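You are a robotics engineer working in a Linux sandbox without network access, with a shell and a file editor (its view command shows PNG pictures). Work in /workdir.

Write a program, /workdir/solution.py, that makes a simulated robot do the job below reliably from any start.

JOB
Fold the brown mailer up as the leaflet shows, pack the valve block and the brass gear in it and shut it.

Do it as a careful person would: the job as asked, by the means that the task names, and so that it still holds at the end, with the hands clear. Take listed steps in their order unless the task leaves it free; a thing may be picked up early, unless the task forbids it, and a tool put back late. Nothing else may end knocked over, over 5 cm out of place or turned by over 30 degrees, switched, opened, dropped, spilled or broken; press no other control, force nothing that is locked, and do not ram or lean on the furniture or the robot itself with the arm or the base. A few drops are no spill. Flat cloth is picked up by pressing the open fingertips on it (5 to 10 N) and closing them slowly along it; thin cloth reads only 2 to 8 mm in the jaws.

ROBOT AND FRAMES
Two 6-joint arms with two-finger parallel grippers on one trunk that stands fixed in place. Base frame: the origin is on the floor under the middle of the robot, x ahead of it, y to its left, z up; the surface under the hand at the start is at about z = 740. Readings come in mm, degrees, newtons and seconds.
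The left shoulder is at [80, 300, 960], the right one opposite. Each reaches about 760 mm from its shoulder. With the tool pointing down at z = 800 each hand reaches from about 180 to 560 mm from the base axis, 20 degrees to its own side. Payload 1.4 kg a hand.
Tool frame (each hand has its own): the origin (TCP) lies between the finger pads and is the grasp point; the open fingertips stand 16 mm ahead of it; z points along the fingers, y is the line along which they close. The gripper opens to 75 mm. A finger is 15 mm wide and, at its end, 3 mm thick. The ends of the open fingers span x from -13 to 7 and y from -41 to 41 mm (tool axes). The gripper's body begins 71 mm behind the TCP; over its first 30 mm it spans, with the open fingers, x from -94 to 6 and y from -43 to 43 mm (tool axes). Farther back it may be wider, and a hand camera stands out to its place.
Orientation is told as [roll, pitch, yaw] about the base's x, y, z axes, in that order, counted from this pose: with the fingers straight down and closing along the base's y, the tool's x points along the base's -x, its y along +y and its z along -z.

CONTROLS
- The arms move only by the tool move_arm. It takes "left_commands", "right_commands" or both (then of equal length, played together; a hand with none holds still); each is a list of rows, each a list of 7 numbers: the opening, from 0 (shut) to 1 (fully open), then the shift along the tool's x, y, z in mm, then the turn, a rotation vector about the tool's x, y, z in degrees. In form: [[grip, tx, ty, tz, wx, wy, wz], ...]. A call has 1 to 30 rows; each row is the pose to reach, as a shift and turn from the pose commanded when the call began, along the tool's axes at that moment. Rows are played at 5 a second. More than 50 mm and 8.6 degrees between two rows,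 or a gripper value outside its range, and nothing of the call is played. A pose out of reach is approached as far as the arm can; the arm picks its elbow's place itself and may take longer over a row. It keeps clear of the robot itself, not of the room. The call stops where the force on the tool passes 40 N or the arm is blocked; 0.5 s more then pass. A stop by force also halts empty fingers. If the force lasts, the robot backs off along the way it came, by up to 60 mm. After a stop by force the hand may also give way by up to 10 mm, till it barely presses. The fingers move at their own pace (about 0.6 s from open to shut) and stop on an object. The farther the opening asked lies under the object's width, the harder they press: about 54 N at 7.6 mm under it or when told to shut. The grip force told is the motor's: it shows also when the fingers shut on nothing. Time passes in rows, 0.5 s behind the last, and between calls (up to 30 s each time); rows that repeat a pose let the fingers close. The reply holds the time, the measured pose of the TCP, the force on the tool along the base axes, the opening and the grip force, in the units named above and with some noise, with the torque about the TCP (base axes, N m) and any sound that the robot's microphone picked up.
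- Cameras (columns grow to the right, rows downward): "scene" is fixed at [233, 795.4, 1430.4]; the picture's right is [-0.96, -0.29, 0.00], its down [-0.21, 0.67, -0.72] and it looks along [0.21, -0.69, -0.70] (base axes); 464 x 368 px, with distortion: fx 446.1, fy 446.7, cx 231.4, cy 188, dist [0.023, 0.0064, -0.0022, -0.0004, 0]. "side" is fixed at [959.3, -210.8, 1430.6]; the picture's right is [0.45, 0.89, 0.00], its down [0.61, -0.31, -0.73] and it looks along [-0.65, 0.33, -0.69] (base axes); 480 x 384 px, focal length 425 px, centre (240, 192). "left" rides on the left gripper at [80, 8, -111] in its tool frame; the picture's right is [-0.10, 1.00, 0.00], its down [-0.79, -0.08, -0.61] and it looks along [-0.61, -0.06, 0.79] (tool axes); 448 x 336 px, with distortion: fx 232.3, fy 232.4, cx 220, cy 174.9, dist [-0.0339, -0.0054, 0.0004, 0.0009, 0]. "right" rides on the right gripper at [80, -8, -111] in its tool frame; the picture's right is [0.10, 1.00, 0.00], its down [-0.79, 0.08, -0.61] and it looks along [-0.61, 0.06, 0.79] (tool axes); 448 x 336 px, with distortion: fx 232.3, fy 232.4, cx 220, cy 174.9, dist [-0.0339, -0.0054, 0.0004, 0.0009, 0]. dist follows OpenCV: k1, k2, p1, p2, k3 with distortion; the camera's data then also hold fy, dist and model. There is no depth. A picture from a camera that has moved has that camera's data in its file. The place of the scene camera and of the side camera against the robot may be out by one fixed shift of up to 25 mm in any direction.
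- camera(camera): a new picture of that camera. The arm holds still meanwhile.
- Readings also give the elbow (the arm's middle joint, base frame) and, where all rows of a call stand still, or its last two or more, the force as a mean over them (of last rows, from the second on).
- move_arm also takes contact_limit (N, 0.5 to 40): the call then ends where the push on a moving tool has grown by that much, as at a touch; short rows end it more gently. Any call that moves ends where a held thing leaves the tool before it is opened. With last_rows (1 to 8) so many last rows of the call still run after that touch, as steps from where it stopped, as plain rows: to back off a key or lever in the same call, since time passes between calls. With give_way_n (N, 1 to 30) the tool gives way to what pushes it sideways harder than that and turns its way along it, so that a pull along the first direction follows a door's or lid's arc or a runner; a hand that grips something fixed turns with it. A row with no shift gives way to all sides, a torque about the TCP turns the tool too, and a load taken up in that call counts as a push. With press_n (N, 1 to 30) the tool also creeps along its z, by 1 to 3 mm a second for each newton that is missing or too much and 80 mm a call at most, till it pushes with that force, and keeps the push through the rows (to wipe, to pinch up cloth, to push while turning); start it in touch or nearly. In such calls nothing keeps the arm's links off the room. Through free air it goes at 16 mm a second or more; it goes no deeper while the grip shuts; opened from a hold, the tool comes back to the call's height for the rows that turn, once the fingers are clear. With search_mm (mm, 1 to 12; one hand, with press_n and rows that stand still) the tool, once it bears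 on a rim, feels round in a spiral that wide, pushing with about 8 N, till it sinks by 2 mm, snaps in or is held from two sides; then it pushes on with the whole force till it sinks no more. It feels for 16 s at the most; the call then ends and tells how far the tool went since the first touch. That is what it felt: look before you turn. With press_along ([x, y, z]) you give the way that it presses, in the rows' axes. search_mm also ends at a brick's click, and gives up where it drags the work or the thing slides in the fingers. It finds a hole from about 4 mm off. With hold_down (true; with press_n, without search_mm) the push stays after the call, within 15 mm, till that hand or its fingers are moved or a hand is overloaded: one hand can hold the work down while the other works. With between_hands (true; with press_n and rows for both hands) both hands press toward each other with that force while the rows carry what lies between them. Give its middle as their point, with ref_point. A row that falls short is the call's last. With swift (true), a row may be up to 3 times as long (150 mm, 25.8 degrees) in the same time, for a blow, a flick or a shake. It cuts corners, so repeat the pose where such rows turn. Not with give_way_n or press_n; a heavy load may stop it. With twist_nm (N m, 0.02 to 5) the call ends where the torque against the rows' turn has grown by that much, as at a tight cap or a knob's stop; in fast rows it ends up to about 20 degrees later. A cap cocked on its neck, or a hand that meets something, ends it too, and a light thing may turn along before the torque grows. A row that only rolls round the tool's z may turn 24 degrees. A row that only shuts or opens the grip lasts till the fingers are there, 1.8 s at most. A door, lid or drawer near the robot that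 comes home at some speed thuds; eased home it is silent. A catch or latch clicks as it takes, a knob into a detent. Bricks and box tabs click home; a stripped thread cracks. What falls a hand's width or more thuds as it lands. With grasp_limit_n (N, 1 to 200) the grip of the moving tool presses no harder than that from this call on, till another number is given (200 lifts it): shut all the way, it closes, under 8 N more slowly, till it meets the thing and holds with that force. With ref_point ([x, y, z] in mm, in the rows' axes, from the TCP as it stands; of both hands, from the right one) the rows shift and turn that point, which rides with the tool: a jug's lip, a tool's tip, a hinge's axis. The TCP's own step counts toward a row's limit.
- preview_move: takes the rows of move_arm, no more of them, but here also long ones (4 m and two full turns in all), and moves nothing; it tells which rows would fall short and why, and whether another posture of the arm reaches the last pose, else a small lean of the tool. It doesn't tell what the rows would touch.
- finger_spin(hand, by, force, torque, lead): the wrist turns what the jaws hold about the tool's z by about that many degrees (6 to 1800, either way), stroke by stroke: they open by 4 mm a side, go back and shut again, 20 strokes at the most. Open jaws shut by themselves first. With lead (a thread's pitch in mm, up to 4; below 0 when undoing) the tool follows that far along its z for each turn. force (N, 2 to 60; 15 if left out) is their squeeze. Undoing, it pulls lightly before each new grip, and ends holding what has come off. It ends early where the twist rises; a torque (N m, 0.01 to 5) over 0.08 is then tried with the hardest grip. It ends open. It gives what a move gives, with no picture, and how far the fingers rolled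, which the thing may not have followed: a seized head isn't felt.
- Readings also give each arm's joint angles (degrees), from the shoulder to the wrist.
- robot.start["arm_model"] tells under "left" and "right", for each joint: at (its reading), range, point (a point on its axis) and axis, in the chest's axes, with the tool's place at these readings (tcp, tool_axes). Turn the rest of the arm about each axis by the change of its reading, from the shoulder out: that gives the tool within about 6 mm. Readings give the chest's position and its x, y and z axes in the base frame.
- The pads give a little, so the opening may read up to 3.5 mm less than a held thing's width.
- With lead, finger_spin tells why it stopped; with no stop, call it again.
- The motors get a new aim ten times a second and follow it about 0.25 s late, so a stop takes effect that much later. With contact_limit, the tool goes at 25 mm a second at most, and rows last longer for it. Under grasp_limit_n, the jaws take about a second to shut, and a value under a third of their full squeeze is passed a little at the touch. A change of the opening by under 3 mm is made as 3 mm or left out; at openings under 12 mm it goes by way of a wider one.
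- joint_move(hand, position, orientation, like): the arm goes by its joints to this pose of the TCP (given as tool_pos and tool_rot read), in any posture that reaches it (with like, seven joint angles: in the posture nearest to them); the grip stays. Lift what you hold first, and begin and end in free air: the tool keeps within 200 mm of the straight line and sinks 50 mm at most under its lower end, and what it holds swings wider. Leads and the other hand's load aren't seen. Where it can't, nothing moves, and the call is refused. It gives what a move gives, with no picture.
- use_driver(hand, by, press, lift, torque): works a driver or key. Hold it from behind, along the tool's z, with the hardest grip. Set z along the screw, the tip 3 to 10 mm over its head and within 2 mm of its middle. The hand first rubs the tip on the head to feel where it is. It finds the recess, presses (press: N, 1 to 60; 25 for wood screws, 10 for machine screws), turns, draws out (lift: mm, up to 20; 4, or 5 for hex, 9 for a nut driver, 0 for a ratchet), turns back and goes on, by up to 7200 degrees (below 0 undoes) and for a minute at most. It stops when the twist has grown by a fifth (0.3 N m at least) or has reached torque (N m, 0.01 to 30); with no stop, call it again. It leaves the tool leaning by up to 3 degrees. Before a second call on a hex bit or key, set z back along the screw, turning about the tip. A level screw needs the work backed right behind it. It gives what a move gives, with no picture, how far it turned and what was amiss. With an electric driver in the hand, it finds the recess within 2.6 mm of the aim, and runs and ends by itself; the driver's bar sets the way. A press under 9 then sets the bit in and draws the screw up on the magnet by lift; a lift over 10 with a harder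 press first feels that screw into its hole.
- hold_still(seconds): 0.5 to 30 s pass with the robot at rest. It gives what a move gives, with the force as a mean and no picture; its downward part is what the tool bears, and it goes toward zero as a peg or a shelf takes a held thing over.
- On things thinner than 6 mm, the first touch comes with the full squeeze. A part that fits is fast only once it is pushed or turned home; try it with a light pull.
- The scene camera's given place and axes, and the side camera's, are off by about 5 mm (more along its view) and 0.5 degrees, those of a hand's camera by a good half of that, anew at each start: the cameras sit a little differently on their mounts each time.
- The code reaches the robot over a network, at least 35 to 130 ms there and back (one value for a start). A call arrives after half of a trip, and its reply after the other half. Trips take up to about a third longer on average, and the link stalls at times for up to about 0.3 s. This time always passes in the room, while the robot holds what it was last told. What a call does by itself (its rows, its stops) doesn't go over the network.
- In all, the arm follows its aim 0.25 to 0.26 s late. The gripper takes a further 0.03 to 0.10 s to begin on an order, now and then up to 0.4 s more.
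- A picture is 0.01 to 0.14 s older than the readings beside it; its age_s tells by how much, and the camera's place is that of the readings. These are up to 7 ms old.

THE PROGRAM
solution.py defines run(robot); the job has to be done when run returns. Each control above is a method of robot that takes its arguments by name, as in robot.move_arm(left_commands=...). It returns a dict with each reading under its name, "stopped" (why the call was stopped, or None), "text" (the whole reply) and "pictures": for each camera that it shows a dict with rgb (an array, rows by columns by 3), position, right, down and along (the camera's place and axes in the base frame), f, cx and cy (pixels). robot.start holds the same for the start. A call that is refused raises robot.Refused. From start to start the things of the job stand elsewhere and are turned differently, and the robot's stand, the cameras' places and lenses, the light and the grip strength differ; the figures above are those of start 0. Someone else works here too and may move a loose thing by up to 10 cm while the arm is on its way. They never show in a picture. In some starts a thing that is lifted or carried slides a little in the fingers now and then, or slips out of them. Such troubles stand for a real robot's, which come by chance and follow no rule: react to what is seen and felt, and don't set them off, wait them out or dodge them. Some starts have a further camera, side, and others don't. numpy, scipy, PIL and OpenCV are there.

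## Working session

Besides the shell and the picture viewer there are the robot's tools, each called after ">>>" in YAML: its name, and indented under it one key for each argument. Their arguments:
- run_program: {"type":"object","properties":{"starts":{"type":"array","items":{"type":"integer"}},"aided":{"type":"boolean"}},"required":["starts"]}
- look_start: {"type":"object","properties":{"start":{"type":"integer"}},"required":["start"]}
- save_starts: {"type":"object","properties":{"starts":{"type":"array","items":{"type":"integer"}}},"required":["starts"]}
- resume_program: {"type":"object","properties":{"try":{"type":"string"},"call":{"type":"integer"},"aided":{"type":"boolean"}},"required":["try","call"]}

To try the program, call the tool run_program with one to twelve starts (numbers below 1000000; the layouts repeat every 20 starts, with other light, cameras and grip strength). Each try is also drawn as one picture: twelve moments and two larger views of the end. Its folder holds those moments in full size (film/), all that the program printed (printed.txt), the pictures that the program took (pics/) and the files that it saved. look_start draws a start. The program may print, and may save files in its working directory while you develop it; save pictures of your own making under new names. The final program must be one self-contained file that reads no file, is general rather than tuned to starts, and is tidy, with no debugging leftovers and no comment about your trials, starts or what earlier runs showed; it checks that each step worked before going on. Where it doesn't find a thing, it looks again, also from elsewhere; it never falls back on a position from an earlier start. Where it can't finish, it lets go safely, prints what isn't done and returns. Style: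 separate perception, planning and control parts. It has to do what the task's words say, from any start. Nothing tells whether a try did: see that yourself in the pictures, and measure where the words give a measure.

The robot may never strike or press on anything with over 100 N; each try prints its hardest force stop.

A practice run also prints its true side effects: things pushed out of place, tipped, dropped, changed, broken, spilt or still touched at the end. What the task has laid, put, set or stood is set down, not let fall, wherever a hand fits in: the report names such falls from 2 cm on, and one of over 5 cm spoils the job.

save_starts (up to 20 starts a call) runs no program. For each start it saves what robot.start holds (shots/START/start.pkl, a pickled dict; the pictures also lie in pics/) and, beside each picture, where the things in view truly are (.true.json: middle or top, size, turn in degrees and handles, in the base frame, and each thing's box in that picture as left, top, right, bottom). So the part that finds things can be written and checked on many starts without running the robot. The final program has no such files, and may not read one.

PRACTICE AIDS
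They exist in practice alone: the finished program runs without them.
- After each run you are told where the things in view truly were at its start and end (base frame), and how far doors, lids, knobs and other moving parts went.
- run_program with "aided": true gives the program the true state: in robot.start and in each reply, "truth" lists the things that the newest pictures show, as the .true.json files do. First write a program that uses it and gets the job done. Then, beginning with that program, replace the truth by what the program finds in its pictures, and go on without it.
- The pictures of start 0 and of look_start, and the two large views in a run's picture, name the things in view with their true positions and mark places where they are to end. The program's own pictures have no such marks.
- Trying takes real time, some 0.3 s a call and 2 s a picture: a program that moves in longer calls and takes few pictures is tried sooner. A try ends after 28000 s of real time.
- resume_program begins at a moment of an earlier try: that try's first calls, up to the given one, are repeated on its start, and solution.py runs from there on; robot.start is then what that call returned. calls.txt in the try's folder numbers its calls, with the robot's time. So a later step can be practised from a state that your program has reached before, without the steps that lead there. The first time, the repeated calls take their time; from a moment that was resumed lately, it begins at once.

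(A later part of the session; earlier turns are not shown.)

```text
truly, at the end (base frame, mm): brown mailer middle [356.0, 1.0, 741.0], turned -88.0 degrees; valve block middle [356.0, 37.0, 751.0], turned 3.0 degrees; brown mailer inside top [360.0, 1.0, 743.0], turned -88.0 degrees; brass gear middle [354.0, -31.0, 751.0], turned -33.0 degrees; brown mailer left lid wing middle [383.0, 89.0, 859.0], turned to 90.0 degrees (shut 90.0, open 0.0); brown mailer right lid wing middle [388.0, -85.0, 859.0], turned to 89.1 degrees (shut 90.0, open 0.0); brown mailer left wall top middle [353.0, 96.0, 805.0], turned to 90.2 degrees (shut 90.0, open 0.0); brown mailer right wall top middle [359.0, -94.0, 805.0], turned to 88.2 degrees (shut 90.0, open 0.0); brown mailer left outer wall middle [353.0, 100.0, 773.0], turned to 89.6 degrees (shut 90.0, open 0.0); brown mailer right front ear middle [328.0, -95.0, 772.0], turned to 89.5 degrees (shut 90.0, open 0.0); brown mailer right outer wall middle [359.0, -97.0, 773.0], turned to 89.6 degrees (shut 90.0, open 0.0); brown mailer left inner wall middle [353.0, 92.0, 774.0], turned to 89.2 degrees (shut 90.0, open 0.0); brown mailer right inner wall middle [359.0, -90.0, 774.0], turned to 91.2 degrees (shut 90.0, open 0.0); brown mailer left back ear middle [384.0, 97.0, 771.0], turned to 89.5 degrees (shut 90.0, open 0.0); brown mailer right back ear middle [390.0, -93.0, 771.0], turned to 89.5 degrees (shut 90.0, open 0.0); brown mailer tuck flap middle [387.0, 2.0, 935.0], turned to 40.1 degrees (shut 90.0, open 0.0)
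truly, parts that move: brown mailer left inner wall turns from 90 (shut) to 0 (open) degrees: 0 at the start, 0 to 107.6 on the way, 89.2 at the end; brown mailer left wall top turns from 90 (shut) to 0 (open) degrees: 0 at the start, -0.1 to 97.9 on the way, 90.2 at the end; brown mailer left back ear turns from 90 (shut) to 0 (open) degrees: 0 at the start, 0 to 160.1 on the way, 89.5 at the end; brown mailer left lid wing turns from 90 (shut) to 0 (open) degrees: 0 at the start, 0 to 172 on the way, 90 at the end; brown mailer left outer wall turns from 90 (shut) to 0 (open) degrees: -0 at the start, -0 to 90.4 on the way, 89.6 at the end; brown mailer right inner wall turns from 90 (shut) to 0 (open) degrees: 0 at the start, 0 to 107.4 on the way, 91.2 at the end; brown mailer left front ear turns from 90 (shut) to 0 (open) degrees: -0 at the start, -76.9 to 172 on the way, 89.5 at the end; brown mailer lid turns from 90 (shut) to 0 (open) degrees: -0 at the start, -1.5 to 8.2 on the way, 1.6 at the end
STOPPED 14 shutting the lid
356.2 1.0 y1.8 t0 L=2? T=40?

start 16: the program ran to its end; ended at 504 s after 283 calls; force stops 0; side effects: none; picture: runs/085_start16/film.png
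truly, at the start (base frame, mm): brown mailer middle [248.0, -48.0, 741.0], turned -125.0 degrees; valve block middle [316.0, 233.0, 748.0], turned 52.0 degrees; brown mailer inside top [251.0, -50.0, 743.0], turned -125.0 degrees; brass gear middle [354.0, -356.0, 748.0], turned -133.0 degrees; brown mailer left wall top middle [344.0, 86.0, 741.0], turned to 0.0 degrees (shut 90.0, open 0.0); brown mailer left inner wall middle [363.0, 114.0, 741.0], turned to 0.0 degrees (shut 90.0, open 0.0); brown mailer left outer wall middle [323.0, 58.0, 741.0], turned to -0.0 degrees (shut 90.0, open 0.0); brown mailer left front ear middle [247.0, 100.0, 741.0], turned to -0.0 degrees (shut 90.0, open 0.0); brown mailer left back ear middle [388.0, -1.0, 741.0], turned to 0.0 degrees (shut 90.0, open 0.0); brown mailer front wall middle [176.0, 3.0, 741.0], turned to 0.0 degrees (shut 90.0, open 0.0); brown mailer back wall middle [320.0, -99.0, 741.0], turned to -0.0 degrees (shut 90.0, open 0.0); brown mailer left lid wing middle [454.0, -60.0, 741.0], turned to 0.0 degrees (shut 90.0, open 0.0); brown mailer lid middle [390.0, -149.0, 741.0], turned to -0.0 degrees (shut 90.0, open 0.0); brown mailer right front ear middle [108.0, -95.0, 741.0], turned to -0.0 degrees (shut 90.0, open 0.0); brown mailer right outer wall middle [172.0, -154.0, 741.0], turned to -0.0 degrees (shut 90.0, open 0.0); brown mailer right lid wing middle [326.0, -239.0, 741.0], turned to 0.0 degrees (shut 90.0, open 0.0)
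truly, at the end (base frame, mm): brown mailer middle [303.0, -6.0, 742.0], turned -93.0 degrees; valve block middle [432.0, 394.0, 748.0], turned -1.0 degrees; brown mailer inside top [307.0, -6.0, 743.0], turned -93.0 degrees; brass gear middle [422.0, -395.0, 748.0], turned -179.0 degrees; brown mailer right inner wall middle [294.0, -205.0, 742.0], turned to -0.0 degrees (shut 90.0, open 0.0); brown mailer left inner wall middle [313.0, 193.0, 742.0], turned to -0.0 degrees (shut 90.0, open 0.0); brown mailer right wall top middle [296.0, -170.0, 742.0], turned to -0.0 degrees (shut 90.0, open 0.0); brown mailer left wall top middle [311.0, 159.0, 742.0], turned to -0.0 degrees (shut 90.0, open 0.0); brown mailer right outer wall middle [298.0, -136.0, 742.0], turned to 0.0 degrees (shut 90.0, open 0.0); brown mailer right back ear middle [382.0, -129.0, 754.0], turned to 0.0 degrees (shut 90.0, open 0.0); brown mailer left outer wall middle [309.0, 124.0, 742.0], turned to 0.0 degrees (shut 90.0, open 0.0); brown mailer left back ear middle [388.0, 108.0, 764.0], turned to 27.9 degrees (shut 90.0, open 0.0); brown mailer right lid wing middle [463.0, -123.0, 789.0], turned to 0.0 degrees (shut 90.0, open 0.0); brown mailer left front ear middle [222.0, 118.0, 742.0], turned to 0.0 degrees (shut 90.0, open 0.0); brown mailer right front ear middle [211.0, -122.0, 742.0], turned to 0.0 degrees (shut 90.0, open 0.0); brown mailer left lid wing middle [473.0, 97.0, 789.0], turned to 0.0 degrees (shut 90.0, open 0.0)
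truly, parts that move: brown mailer left wall top turns from 90 (shut) to 0 (open) degrees: 0 at the start, 0 to 0 on the way, -0 at the end; brown mailer left inner wall turns from 90 (shut) to 0 (open) degrees: 0 at the start, 0 to 0 on the way, -0 at the end; brown mailer left outer wall turns from 90 (shut) to 0 (open) degrees: -0 at the start, -0 to -0 on the way, 0 at the end; brown mailer left front ear turns from 90 (shut) to 0 (open) degrees: -0 at the start, -0 to -0 on the way, 0 at the end; brown mailer left back ear turns from 90 (shut) to 0 (open) degrees: 0 at the start, 0 to 55.9 on the way, 27.9 at the end; brown mailer front wall turns from 90 (shut) to 0 (open) degrees: 0 at the start, 0 to 0 on the way, 0 at the end; brown mailer back wall turns from 90 (shut) to 0 (open) degrees: -0 at the start, -0 to 63.3 on the way, 23.7 at the end; brown mailer left lid wing turns from 90 (shut) to 0 (open) degrees: 0 at the start, 0 to 0 on the way, 0 at the end
raising the back wall: there is no room for the hand
raising the back wall: there is no room for the hand
raising the back wall: there is no room for the hand
raising the back wall: there is no room for the hand
raising the back wall: there is no room for the hand
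raising the back wall: there is no room for the hand
STOPPED 2 raising the back wall
303.4 -5.6 y-2.6 t0 B=24? lbe=28

start 12: the program ran to its end; ended at 1351 s after 644 calls; force stops 0; side effects: none; picture: runs/085_start12/film.png
truly, at the start (base frame, mm): brown mailer middle [424.0, 66.0, 741.0], turned -86.0 degrees; valve block middle [588.0, 263.0, 748.0], turned 150.0 degrees; brown mailer inside top [428.0, 67.0, 743.0], turned -86.0 degrees; brass gear middle [579.0, -185.0, 748.0], turned -55.0 degrees; brown mailer left inner wall middle [411.0, 265.0, 741.0], turned to 0.0 degrees (shut 90.0, open 0.0); brown mailer left wall top middle [414.0, 231.0, 741.0], turned to 0.0 degrees (shut 90.0, open 0.0); brown mailer right inner wall middle [438.0, -132.0, 741.0], turned to 0.0 degrees (shut 90.0, open 0.0); brown mailer left front ear middle [330.0, 180.0, 741.0], turned to -0.0 degrees (shut 90.0, open 0.0); brown mailer left outer wall middle [416.0, 196.0, 741.0], turned to -0.0 degrees (shut 90.0, open 0.0)
truly, at the end (base frame, mm): brown mailer middle [357.0, -3.0, 741.0], turned -88.0 degrees; valve block middle [354.0, 32.0, 751.0], turned -177.0 degrees; brown mailer inside top [361.0, -3.0, 743.0], turned -88.0 degrees; brass gear middle [354.0, -40.0, 751.0], turned -80.0 degrees; brown mailer left wall top middle [353.0, 92.0, 804.0], turned to 90.4 degrees (shut 90.0, open 0.0); brown mailer right wall top middle [361.0, -98.0, 805.0], turned to 90.3 degrees (shut 90.0, open 0.0); brown mailer right front ear middle [329.0, -99.0, 772.0], turned to 89.5 degrees (shut 90.0, open 0.0); brown mailer left outer wall middle [353.0, 96.0, 773.0], turned to 89.6 degrees (shut 90.0, open 0.0); brown mailer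 left front ear middle [321.0, 91.0, 772.0], turned to 89.5 degrees (shut 90.0, open 0.0); brown mailer right outer wall middle [361.0, -101.0, 773.0], turned to 89.6 degrees (shut 90.0, open 0.0); brown mailer left inner wall middle [353.0, 88.0, 773.0], turned to 88.9 degrees (shut 90.0, open 0.0); brown mailer left lid wing middle [354.0, 84.0, 779.0], turned to 90.0 degrees (shut 90.0, open 0.0); brown mailer right lid wing middle [362.0, -90.0, 779.0], turned to 89.1 degrees (shut 90.0, open 0.0); brown mailer right inner wall middle [361.0, -94.0, 773.0], turned to 89.1 degrees (shut 90.0, open 0.0); brown mailer left back ear middle [384.0, 93.0, 771.0], turned to 89.5 degrees (shut 90.0, open 0.0); brown mailer right back ear middle [392.0, -97.0, 771.0], turned to 89.5 degrees (shut 90.0, open 0.0)
truly, parts that move: brown mailer left inner wall turns from 90 (shut) to 0 (open) degrees: 0 at the start, 0 to 107.4 on the way, 88.9 at the end; brown mailer left wall top turns from 90 (shut) to 0 (open) degrees: 0 at the start, 0 to 98.5 on the way, 90.4 at the end; brown mailer right inner wall turns from 90 (shut) to 0 (open) degrees: 0 at the start, -0.2 to 107.7 on the way, 89.1 at the end; brown mailer left front ear turns from 90 (shut) to 0 (open) degrees: -0 at the start, -73.9 to 172 on the way, 89.5 at the end; brown mailer left outer wall turns from 90 (shut) to 0 (open) degrees: -0 at the start, -5 to 90.4 on the way, 89.6 at the end; brown mailer left back ear turns from 90 (shut) to 0 (open) degrees: 0 at the start, 0 to 157.4 on the way, 89.5 at the end; brown mailer front wall turns from 90 (shut) to 0 (open) degrees: 0 at the start, 0 to 160.1 on the way, 89.2 at the end; brown mailer right wall top turns from 90 (shut) to 0 (open) degrees: 0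 at the start, -0.6 to 96.6 on the way, 90.3 at the end
setting the valve block aside: stopped in row 6 (left hand): the held thing left the tool; the commanded pose is now the measured one
raising the front wall: row 11 (row 11: joint 4 at its end (1 is at the shoulder); short by 7.0 mm and 0.0 degrees)
357.2 -3.0 y2.3 t0 L=91? T=88?

start 18: the program ran to its end; ended at 1407 s after 656 calls; force stops 0; side effects: none; picture: runs/085_start18/film.png
truly, at the start (base frame, mm): brown mailer middle [430.0, 82.0, 741.0], turned -82.0 degrees; valve block middle [481.0, 479.0, 748.0], turned -95.0 degrees; brown mailer inside top [434.0, 83.0, 743.0], turned -82.0 degrees; brass gear middle [488.0, -265.0, 748.0], turned -96.0 degrees; brown mailer left wall top middle [408.0, 246.0, 741.0], turned to 0.0 degrees (shut 90.0, open 0.0); brown mailer left inner wall middle [403.0, 280.0, 741.0], turned to 0.0 degrees (shut 90.0, open 0.0); brown mailer left outer wall middle [413.0, 211.0, 741.0], turned to -0.0 degrees (shut 90.0, open 0.0); brown mailer left front ear middle [328.0, 189.0, 741.0], turned to -0.0 degrees (shut 90.0, open 0.0); brown mailer left back ear middle [500.0, 213.0, 741.0], turned to 0.0 degrees (shut 90.0, open 0.0); brown mailer right front ear middle [360.0, -48.0, 741.0], turned to -0.0 degrees (shut 90.0, open 0.0); brown mailer front wall middle [343.0, 70.0, 741.0], turned to 0.0 degrees (shut 90.0, open 0.0); brown mailer back wall middle [517.0, 94.0, 741.0], turned to -0.0 degrees (shut 90.0, open 0.0); brown mailer right outer wall middle [448.0, -47.0, 741.0], turned to -0.0 degrees (shut 90.0, open 0.0); brown mailer left lid wing middle [588.0, 215.0, 741.0], turned to 0.0 degrees (shut 90.0, open 0.0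); brown mailer right wall top middle [452.0, -81.0, 741.0], turned to 0.0 degrees (shut 90.0, open 0.0); brown mailer right inner wall middle [457.0, -115.0, 741.0], turned to 0.0 degrees (shut 90.0, open 0.0)
truly, at the end (base frame, mm): brown mailer middle [362.0, -5.0, 741.0], turned -92.0 degrees; valve block middle [365.0, 25.0, 751.0], turned 178.0 degrees; brown mailer inside top [366.0, -5.0, 743.0], turned -92.0 degrees; brass gear middle [355.0, -46.0, 751.0], turned -168.0 degrees; brown mailer right wall top middle [358.0, -100.0, 805.0], turned to 89.6 degrees (shut 90.0, open 0.0); brown mailer left wall top middle [366.0, 90.0, 805.0], turned to 89.4 degrees (shut 90.0, open 0.0); brown mailer right outer wall middle [357.0, -104.0, 773.0], turned to 89.6 degrees (shut 90.0, open 0.0); brown mailer right front ear middle [326.0, -99.0, 772.0], turned to 89.5 degrees (shut 90.0, open 0.0); brown mailer right inner wall middle [358.0, -97.0, 774.0], turned to 89.7 degrees (shut 90.0, open 0.0); brown mailer right lid wing middle [359.0, -92.0, 779.0], turned to 90.1 degrees (shut 90.0, open 0.0); brown mailer left front ear middle [334.0, 91.0, 772.0], turned to 89.5 degrees (shut 90.0, open 0.0); brown mailer left outer wall middle [366.0, 93.0, 773.0], turned to 89.6 degrees (shut 90.0, open 0.0); brown mailer right back ear middle [388.0, -102.0, 771.0], turned to 89.5 degrees (shut 90.0, open 0.0); brown mailer left inner wall middle [366.0, 86.0, 774.0], turned to 89.9 degrees (shut 90.0, open 0.0); brown mailer left lid wing middle [366.0, 81.0, 779.0], turned to 91.7 degrees (shut 90.0, open 0.0); brown mailer left back ear middle [397.0, 88.0, 771.0], turned to 89.5 degrees (shut 90.0, open 0.0)
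truly, parts that move: brown mailer left wall top turns from 90 (shut) to 0 (open) degrees: 0 at the start, 0 to 95.9 on the way, 89.4 at the end; brown mailer left inner wall turns from 90 (shut) to 0 (open) degrees: 0 at the start, 0 to 107.2 on the way, 89.9 at the end; brown mailer left outer wall turns from 90 (shut) to 0 (open) degrees: -0 at the start, -0 to 90.4 on the way, 89.6 at the end; brown mailer left front ear turns from 90 (shut) to 0 (open) degrees: -0 at the start, -75 to 172 on the way, 89.5 at the end; brown mailer left back ear turns from 90 (shut) to 0 (open) degrees: 0 at the start, 0 to 157.4 on the way, 89.5 at the end; brown mailer right front ear turns from 90 (shut) to 0 (open) degrees: -0 at the start, -75 to 172 on the way, 89.5 at the end; brown mailer front wall turns from 90 (shut) to 0 (open) degrees: 0 at the start, 0 to 160.4 on the way, 89.2 at the end; brown mailer back wall turns from 90 (shut) to 0 (open) degrees: -0 at the start, -0 to 91.6 on the way, 91.2 at the end
packing the brass gear: stopped in row 7 (right hand): the held thing left the tool; the commanded pose is now the measured one
361.6 -5.2 y-2.6 t0 L=91? T=88?

start 19: the program ran to its end; ended at 883 s after 412 calls; force stops 2, the hardest at 44 N; side effects: none; picture: runs/085_start19/film.png
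truly, at the start (base frame, mm): brown mailer middle [403.0, 180.0, 741.0], turned -122.0 degrees; valve block middle [593.0, 418.0, 748.0], turned -155.0 degrees; brown mailer inside top [407.0, 178.0, 743.0], turned -122.0 degrees; brass gear middle [548.0, -106.0, 748.0], turned -42.0 degrees; brown mailer front wall middle [329.0, 227.0, 741.0], turned to 0.0 degrees (shut 90.0, open 0.0); brown mailer left front ear middle [393.0, 328.0, 741.0], turned to -0.0 degrees (shut 90.0, open 0.0); brown mailer right front ear middle [266.0, 124.0, 741.0], turned to -0.0 degrees (shut 90.0, open 0.0); brown mailer left outer wall middle [472.0, 291.0, 741.0], turned to -0.0 degrees (shut 90.0, open 0.0); brown mailer left wall top middle [490.0, 321.0, 741.0], turned to 0.0 degrees (shut 90.0, open 0.0); brown mailer right outer wall middle [335.0, 70.0, 741.0], turned to -0.0 degrees (shut 90.0, open 0.0); brown mailer left inner wall middle [508.0, 350.0, 741.0], turned to 0.0 degrees (shut 90.0, open 0.0); brown mailer right wall top middle [316.0, 40.0, 741.0], turned to 0.0 degrees (shut 90.0, open 0.0); brown mailer back wall middle [478.0, 134.0, 741.0], turned to -0.0 degrees (shut 90.0, open 0.0); brown mailer left back ear middle [540.0, 237.0, 741.0], turned to 0.0 degrees (shut 90.0, open 0.0); brown mailer right inner wall middle [298.0, 11.0, 741.0], turned to 0.0 degrees (shut 90.0, open 0.0); brown mailer right back ear middle [414.0, 33.0, 741.0], turned to 0.0 degrees (shut 90.0, open 0.0)
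truly, at the end (base frame, mm): brown mailer middle [351.0, 9.0, 741.0], turned -92.0 degrees; valve block middle [593.0, 418.0, 748.0], turned -155.0 degrees; brown mailer inside top [355.0, 9.0, 743.0], turned -92.0 degrees; brass gear middle [427.0, -396.0, 748.0], turned -58.0 degrees; brown mailer right inner wall middle [346.0, -123.0, 824.0], turned to 10.3 degrees (shut 90.0, open 0.0); brown mailer left lid wing middle [414.0, 117.0, 860.0], turned to -1.4 degrees (shut 90.0, open 0.0); brown mailer right wall top middle [346.0, -132.0, 791.0], turned to 49.0 degrees (shut 90.0, open 0.0); brown mailer right lid wing middle [407.0, -104.0, 860.0], turned to -1.4 degrees (shut 90.0, open 0.0); brown mailer left wall top middle [354.0, 104.0, 805.0], turned to 86.0 degrees (shut 90.0, open 0.0); brown mailer left front ear middle [323.0, 105.0, 771.0], turned to 89.5 degrees (shut 90.0, open 0.0); brown mailer left outer wall middle [354.0, 107.0, 773.0], turned to 89.6 degrees (shut 90.0, open 0.0); brown mailer left inner wall middle [354.0, 100.0, 774.0], turned to 93.4 degrees (shut 90.0, open 0.0); brown mailer right outer wall middle [347.0, -111.0, 765.0], turned to 47.0 degrees (shut 90.0, open 0.0); brown mailer left back ear middle [386.0, 103.0, 772.0], turned to 89.5 degrees (shut 90.0, open 0.0); brown mailer right front ear middle [317.0, -86.0, 771.0], turned to 88.7 degrees (shut 90.0, open 0.0); brown mailer right back ear middle [379.0, -87.0, 772.0], turned to 89.8 degrees (shut 90.0, open 0.0)
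truly, parts that move: brown mailer front wall turns from 90 (shut) to 0 (open) degrees: 0 at the start, 0 to 158.7 on the way, 90.9 at the end; brown mailer left front ear turns from 90 (shut) to 0 (open) degrees: -0 at the start, -69.4 to 172 on the way, 89.5 at the end; brown mailer right front ear turns from 90 (shut) to 0 (open) degrees: -0 at the start, -69.4 to 172 on the way, 88.7 at the end; brown mailer left outer wall turns from 90 (shut) to 0 (open) degrees: -0 at the start, -0 to 90.4 on the way, 89.6 at the end; brown mailer left wall top turns from 90 (shut) to 0 (open) degrees: 0 at the start, 0 to 96.6 on the way, 86 at the end; brown mailer right outer wall turns from 90 (shut) to 0 (open) degrees: -0 at the start, -0.1 to 90.4 on the way, 47 at the end; brown mailer left inner wall turns from 90 (shut) to 0 (open) degrees: 0 at the start, 0 to 106.9 on the way, 93.4 at the end; brown mailer right wall top turns from 90 (shut) to 0 (open) degrees: 0 at the start, -0.1 to 88.4 on the way, 49 at the end
raising the front wall: row 16 (row 16: the arm would meet the other arm; short by 5.0 mm and 2.0 degrees)
raising the front wall: stopped in row 6 (right hand): the force on the tool passed its limit at 44 N (the readings are from after the stop); the commanded pose is now the measured one
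raising the back wall: stopped in row 6 (right hand): the force on the tool passed its limit at 41 N (the readings are from after the stop); the commanded pose is now the measured one
locking the right side: row 2 (row 2: the arm would meet the robot's body; short by 4.0 mm and 2.0 degrees)
STOPPED 9 row 1 (row 1: the arm would meet the robot's body; short by 21.0 mm and 5.0 degrees)
350.6 9.0 y-2.0 t0 F=91? B=89? lfe=90 lbe=90 lo=90 lr=86 li=93 rfe=89 rbe=90 ro=47 rr=49 ri=10

start 0: the program ran to its end; ended at 298 s after 154 calls; force stops 0; side effects: none; picture: runs/085_start0/film.png
truly, at the start (base frame, mm): brown mailer middle [344.0, 93.0, 741.0], turned -69.0 degrees; valve block middle [412.0, 461.0, 748.0], turned -143.0 degrees; brown mailer inside top [348.0, 95.0, 743.0], turned -69.0 degrees; brass gear middle [374.0, -187.0, 748.0], turned -106.0 degrees; brown mailer right front ear middle [306.0, -50.0, 741.0], turned to -0.0 degrees (shut 90.0, open 0.0); brown mailer left inner wall middle [273.0, 279.0, 741.0], turned to 0.0 degrees (shut 90.0, open 0.0); brown mailer left wall top middle [285.0, 247.0, 741.0], turned to 0.0 degrees (shut 90.0, open 0.0); brown mailer left back ear middle [382.0, 236.0, 741.0], turned to 0.0 degrees (shut 90.0, open 0.0); brown mailer front wall middle [262.0, 62.0, 741.0], turned to 0.0 degrees (shut 90.0, open 0.0); brown mailer left outer wall middle [297.0, 215.0, 741.0], turned to -0.0 degrees (shut 90.0, open 0.0); brown mailer right outer wall middle [391.0, -28.0, 741.0], turned to -0.0 degrees (shut 90.0, open 0.0); brown mailer right wall top middle [403.0, -61.0, 741.0], turned to 0.0 degrees (shut 90.0, open 0.0); brown mailer left lid wing middle [468.0, 259.0, 741.0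], turned to 0.0 degrees (shut 90.0, open 0.0); brown mailer right inner wall middle [416.0, -93.0, 741.0], turned to 0.0 degrees (shut 90.0, open 0.0); brown mailer left front ear middle [220.0, 174.0, 741.0], turned to -0.0 degrees (shut 90.0, open 0.0); brown mailer right back ear middle [468.0, 13.0, 741.0], turned to 0.0 degrees (shut 90.0, open 0.0)
truly, at the end (base frame, mm): brown mailer middle [333.0, -6.0, 742.0], turned -90.0 degrees; valve block middle [412.0, 461.0, 748.0], turned -143.0 degrees; brown mailer inside top [337.0, -6.0, 743.0], turned -90.0 degrees; brass gear middle [422.0, -395.0, 748.0], turned -135.0 degrees; brown mailer right inner wall middle [331.0, -205.0, 742.0], turned to 0.5 degrees (shut 90.0, open 0.0); brown mailer left inner wall middle [334.0, 193.0, 743.0], turned to 0.9 degrees (shut 90.0, open 0.0); brown mailer right wall top middle [332.0, -171.0, 742.0], turned to 0.6 degrees (shut 90.0, open 0.0); brown mailer left wall top middle [334.0, 159.0, 742.0], turned to 0.9 degrees (shut 90.0, open 0.0); brown mailer right outer wall middle [332.0, -136.0, 741.0], turned to -0.0 degrees (shut 90.0, open 0.0); brown mailer right front ear middle [249.0, -126.0, 756.0], turned to 0.3 degrees (shut 90.0, open 0.0); brown mailer left outer wall middle [333.0, 124.0, 741.0], turned to -0.0 degrees (shut 90.0, open 0.0); brown mailer left front ear middle [250.0, 114.0, 756.0], turned to 0.5 degrees (shut 90.0, open 0.0); brown mailer right back ear middle [412.0, -127.0, 760.0], turned to 0.1 degrees (shut 90.0, open 0.0); brown mailer left back ear middle [407.0, 110.0, 769.0], turned to 27.8 degrees (shut 90.0, open 0.0); brown mailer right lid wing middle [483.0, -118.0, 813.0], turned to 0.0 degrees (shut 90.0, open 0.0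); brown mailer left lid wing middle [484.0, 103.0, 813.0], turned to 1.3 degrees (shut 90.0, open 0.0)
truly, parts that move: brown mailer right front ear turns from 90 (shut) to 0 (open) degrees: -0 at the start, -0 to 0.3 on the way, 0.3 at the end; brown mailer left inner wall turns from 90 (shut) to 0 (open) degrees: 0 at the start, 0 to 0.9 on the way, 0.9 at the end; brown mailer left wall top turns from 90 (shut) to 0 (open) degrees: 0 at the start, 0 to 1 on the way, 0.9 at the end; brown mailer left back ear turns from 90 (shut) to 0 (open) degrees: 0 at the start, 0 to 56.6 on the way, 27.8 at the end; brown mailer front wall turns from 90 (shut) to 0 (open) degrees: 0 at the start, 0 to 58.3 on the way, 27.7 at the end; brown mailer left outer wall turns from 90 (shut) to 0 (open) degrees: -0 at the start, -0 to 0.5 on the way, -0 at the end; brown mailer right outer wall turns from 90 (shut) to 0 (open) degrees: -0 at the start, -0 to 0.6 on the way, -0 at the end; brown mailer right wall top turns from 90 (shut) to 0 (open) degrees: 0 at the start, 0 to 0.6 on the way, 0.6 at the end
raising the front wall: row 9 (row 9: the arm would meet the other arm; short by 4.0 mm and 1.0 degrees)
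STOPPED 3 row 15 (row 15: joint 4 at its end (1 is at the shoulder); short by 3.0 mm and 3.0 degrees)
332.6 -6.4 y-0.3 t0 F=28? B=37? lbe=28

start 5: the program ran to its end; ended at 1247 s after 585 calls; force stops 1, the hardest at 40 N; side effects: none; picture: runs/085_start5/film.png
truly, at the start (base frame, mm): brown mailer middle [380.0, 133.0, 741.0], turned -96.0 degrees; valve block middle [459.0, 413.0, 748.0], turned 98.0 degrees; brown mailer inside top [384.0, 133.0, 743.0], turned -96.0 degrees; brass gear middle [537.0, -122.0, 748.0], turned -171.0 degrees; brown mailer left inner wall middle [402.0, 331.0, 741.0], turned to 0.0 degrees (shut 90.0, open 0.0); brown mailer left front ear middle [307.0, 262.0, 741.0], turned to -0.0 degrees (shut 90.0, open 0.0); brown mailer left wall top middle [399.0, 297.0, 741.0], turned to 0.0 degrees (shut 90.0, open 0.0); brown mailer right inner wall middle [359.0, -64.0, 741.0], turned to 0.0 degrees (shut 90.0, open 0.0); brown mailer left outer wall middle [395.0, 263.0, 741.0], turned to -0.0 degrees (shut 90.0, open 0.0); brown mailer right wall top middle [362.0, -30.0, 741.0], turned to 0.0 degrees (shut 90.0, open 0.0)
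truly, at the end (base frame, mm): brown mailer middle [353.0, -4.0, 741.0], turned -86.0 degrees; valve block middle [351.0, 35.0, 751.0], turned -176.0 degrees; brown mailer inside top [357.0, -4.0, 743.0], turned -86.0 degrees; brass gear middle [355.0, -37.0, 751.0], turned 164.0 degrees; brown mailer right wall top middle [359.0, -99.0, 804.0], turned to 90.5 degrees (shut 90.0, open 0.0); brown mailer left wall top middle [346.0, 91.0, 805.0], turned to 90.3 degrees (shut 90.0, open 0.0); brown mailer right front ear middle [328.0, -101.0, 772.0], turned to 89.5 degrees (shut 90.0, open 0.0); brown mailer right outer wall middle [360.0, -102.0, 773.0], turned to 89.6 degrees (shut 90.0, open 0.0); brown mailer left outer wall middle [346.0, 94.0, 773.0], turned to 89.6 degrees (shut 90.0, open 0.0); brown mailer right inner wall middle [359.0, -95.0, 773.0], turned to 88.9 degrees (shut 90.0, open 0.0); brown mailer right lid wing middle [360.0, -91.0, 779.0], turned to 89.9 degrees (shut 90.0, open 0.0); brown mailer left front ear middle [315.0, 89.0, 772.0], turned to 89.5 degrees (shut 90.0, open 0.0); brown mailer left inner wall middle [347.0, 87.0, 773.0], turned to 89.0 degrees (shut 90.0, open 0.0); brown mailer left lid wing middle [348.0, 83.0, 779.0], turned to 89.1 degrees (shut 90.0, open 0.0); brown mailer left back ear middle [377.0, 93.0, 771.0], turned to 89.5 degrees (shut 90.0, open 0.0); brown mailer right back ear middle [390.0, -97.0, 771.0], turned to 89.5 degrees (shut 90.0, open 0.0)
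truly, parts that move: brown mailer left inner wall turns from 90 (shut) to 0 (open) degrees: 0 at the start, 0 to 106.5 on the way, 89 at the end; brown mailer left front ear turns from 90 (shut) to 0 (open) degrees: -0 at the start, -74.9 to 172 on the way, 89.5 at the end; brown mailer left wall top turns from 90 (shut) to 0 (open) degrees: 0 at the start, 0 to 97.5 on the way, 90.3 at the end; brown mailer right inner wall turns from 90 (shut) to 0 (open) degrees: 0 at the start, 0 to 107.5 on the way, 88.9 at the end; brown mailer left outer wall turns from 90 (shut) to 0 (open) degrees: -0 at the start, -4.7 to 90.4 on the way, 89.6 at the end; brown mailer right wall top turns from 90 (shut) to 0 (open) degrees: 0 at the start, 0 to 96.4 on the way, 90.5 at the end; brown mailer front wall turns from 90 (shut) to 0 (open) degrees: 0 at the start, 0 to 160.4 on the way, 89.2 at the end; brown mailer left back ear turns from 90 (shut) to 0 (open) degrees: 0 at the start, 0 to 157.8 on the way, 89.5 at the end
locking the left side: stopped in row 1 (left hand): the force on the tool passed its limit at 40 N (the readings are from after the stop); the commanded pose is now the measured one
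353.0 -4.0 y4.1 t0 L=91? T=88?

start 7: the program ran to its end; ended at 1163 s after 554 calls; force stops 0; side effects: none; picture: runs/085_start7/film.png
truly, at the start (base frame, mm): brown mailer middle [358.0, -96.0, 741.0], turned -86.0 degrees; valve block middle [484.0, 236.0, 748.0], turned 70.0 degrees; brown mailer inside top [362.0, -96.0, 743.0], turned -86.0 degrees; brass gear middle [585.0, -321.0, 748.0], turned -124.0 degrees; brown mailer right inner wall middle [372.0, -294.0, 741.0], turned to 0.0 degrees (shut 90.0, open 0.0); brown mailer right wall top middle [370.0, -260.0, 741.0], turned to 0.0 degrees (shut 90.0, open 0.0); brown mailer left inner wall middle [345.0, 103.0, 741.0], turned to 0.0 degrees (shut 90.0, open 0.0); brown mailer right front ear middle [280.0, -221.0, 741.0], turned to -0.0 degrees (shut 90.0, open 0.0); brown mailer right outer wall middle [367.0, -225.0, 741.0], turned to -0.0 degrees (shut 90.0, open 0.0); brown mailer left wall top middle [347.0, 69.0, 741.0], turned to 0.0 degrees (shut 90.0, open 0.0); brown mailer right back ear middle [453.0, -209.0, 741.0], turned to 0.0 degrees (shut 90.0, open 0.0)
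truly, at the end (base frame, mm): brown mailer middle [356.0, 1.0, 741.0], turned -86.0 degrees; valve block middle [352.0, 36.0, 751.0], turned 4.0 degrees; brown mailer inside top [360.0, 1.0, 743.0], turned -86.0 degrees; brass gear middle [354.0, -34.0, 751.0], turned -148.0 degrees; brown mailer left wall top middle [349.0, 96.0, 805.0], turned to 89.2 degrees (shut 90.0, open 0.0); brown mailer right wall top middle [363.0, -94.0, 804.0], turned to 91.2 degrees (shut 90.0, open 0.0); brown mailer left outer wall middle [348.0, 99.0, 773.0], turned to 89.6 degrees (shut 90.0, open 0.0); brown mailer left front ear middle [317.0, 93.0, 772.0], turned to 89.5 degrees (shut 90.0, open 0.0); brown mailer right front ear middle [331.0, -96.0, 772.0], turned to 89.5 degrees (shut 90.0, open 0.0); brown mailer left inner wall middle [349.0, 92.0, 774.0], turned to 90.2 degrees (shut 90.0, open 0.0); brown mailer left lid wing middle [350.0, 88.0, 779.0], turned to 89.4 degrees (shut 90.0, open 0.0); brown mailer right outer wall middle [363.0, -97.0, 773.0], turned to 89.6 degrees (shut 90.0, open 0.0); brown mailer left back ear middle [379.0, 98.0, 771.0], turned to 89.5 degrees (shut 90.0, open 0.0); brown mailer right lid wing middle [363.0, -86.0, 779.0], turned to 89.3 degrees (shut 90.0, open 0.0); brown mailer right inner wall middle [363.0, -90.0, 773.0], turned to 88.1 degrees (shut 90.0, open 0.0); brown mailer right back ear middle [394.0, -91.0, 771.0], turned to 89.5 degrees (shut 90.0, open 0.0)
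truly, parts that move: brown mailer right inner wall turns from 90 (shut) to 0 (open) degrees: 0 at the start, 0 to 106.9 on the way, 88.1 at the end; brown mailer right wall top turns from 90 (shut) to 0 (open) degrees: 0 at the start, 0 to 97 on the way, 91.2 at the end; brown mailer left inner wall turns from 90 (shut) to 0 (open) degrees: 0 at the start, 0 to 107.3 on the way, 90.2 at the end; brown mailer right front ear turns from 90 (shut) to 0 (open) degrees: -0 at the start, -77.2 to 172 on the way, 89.5 at the end; brown mailer right outer wall turns from 90 (shut) to 0 (open) degrees: -0 at the start, -0 to 90.4 on the way, 89.6 at the end; brown mailer left wall top turns from 90 (shut) to 0 (open) degrees: 0 at the start, 0 to 91.7 on the way, 89.2 at the end; brown mailer right back ear turns from 90 (shut) to 0 (open) degrees: 0 at the start, -1 to 170.1 on the way, 89.5 at the end; brown mailer front wall turns from 90 (shut) to 0 (open) degrees: 0 at the start, 0 to 161.1 on the way, 89.2 at the end
setting the brass gear aside: the brass gear has been moved
355.6 1.0 y4.3 t0 L=91? T=88?
```

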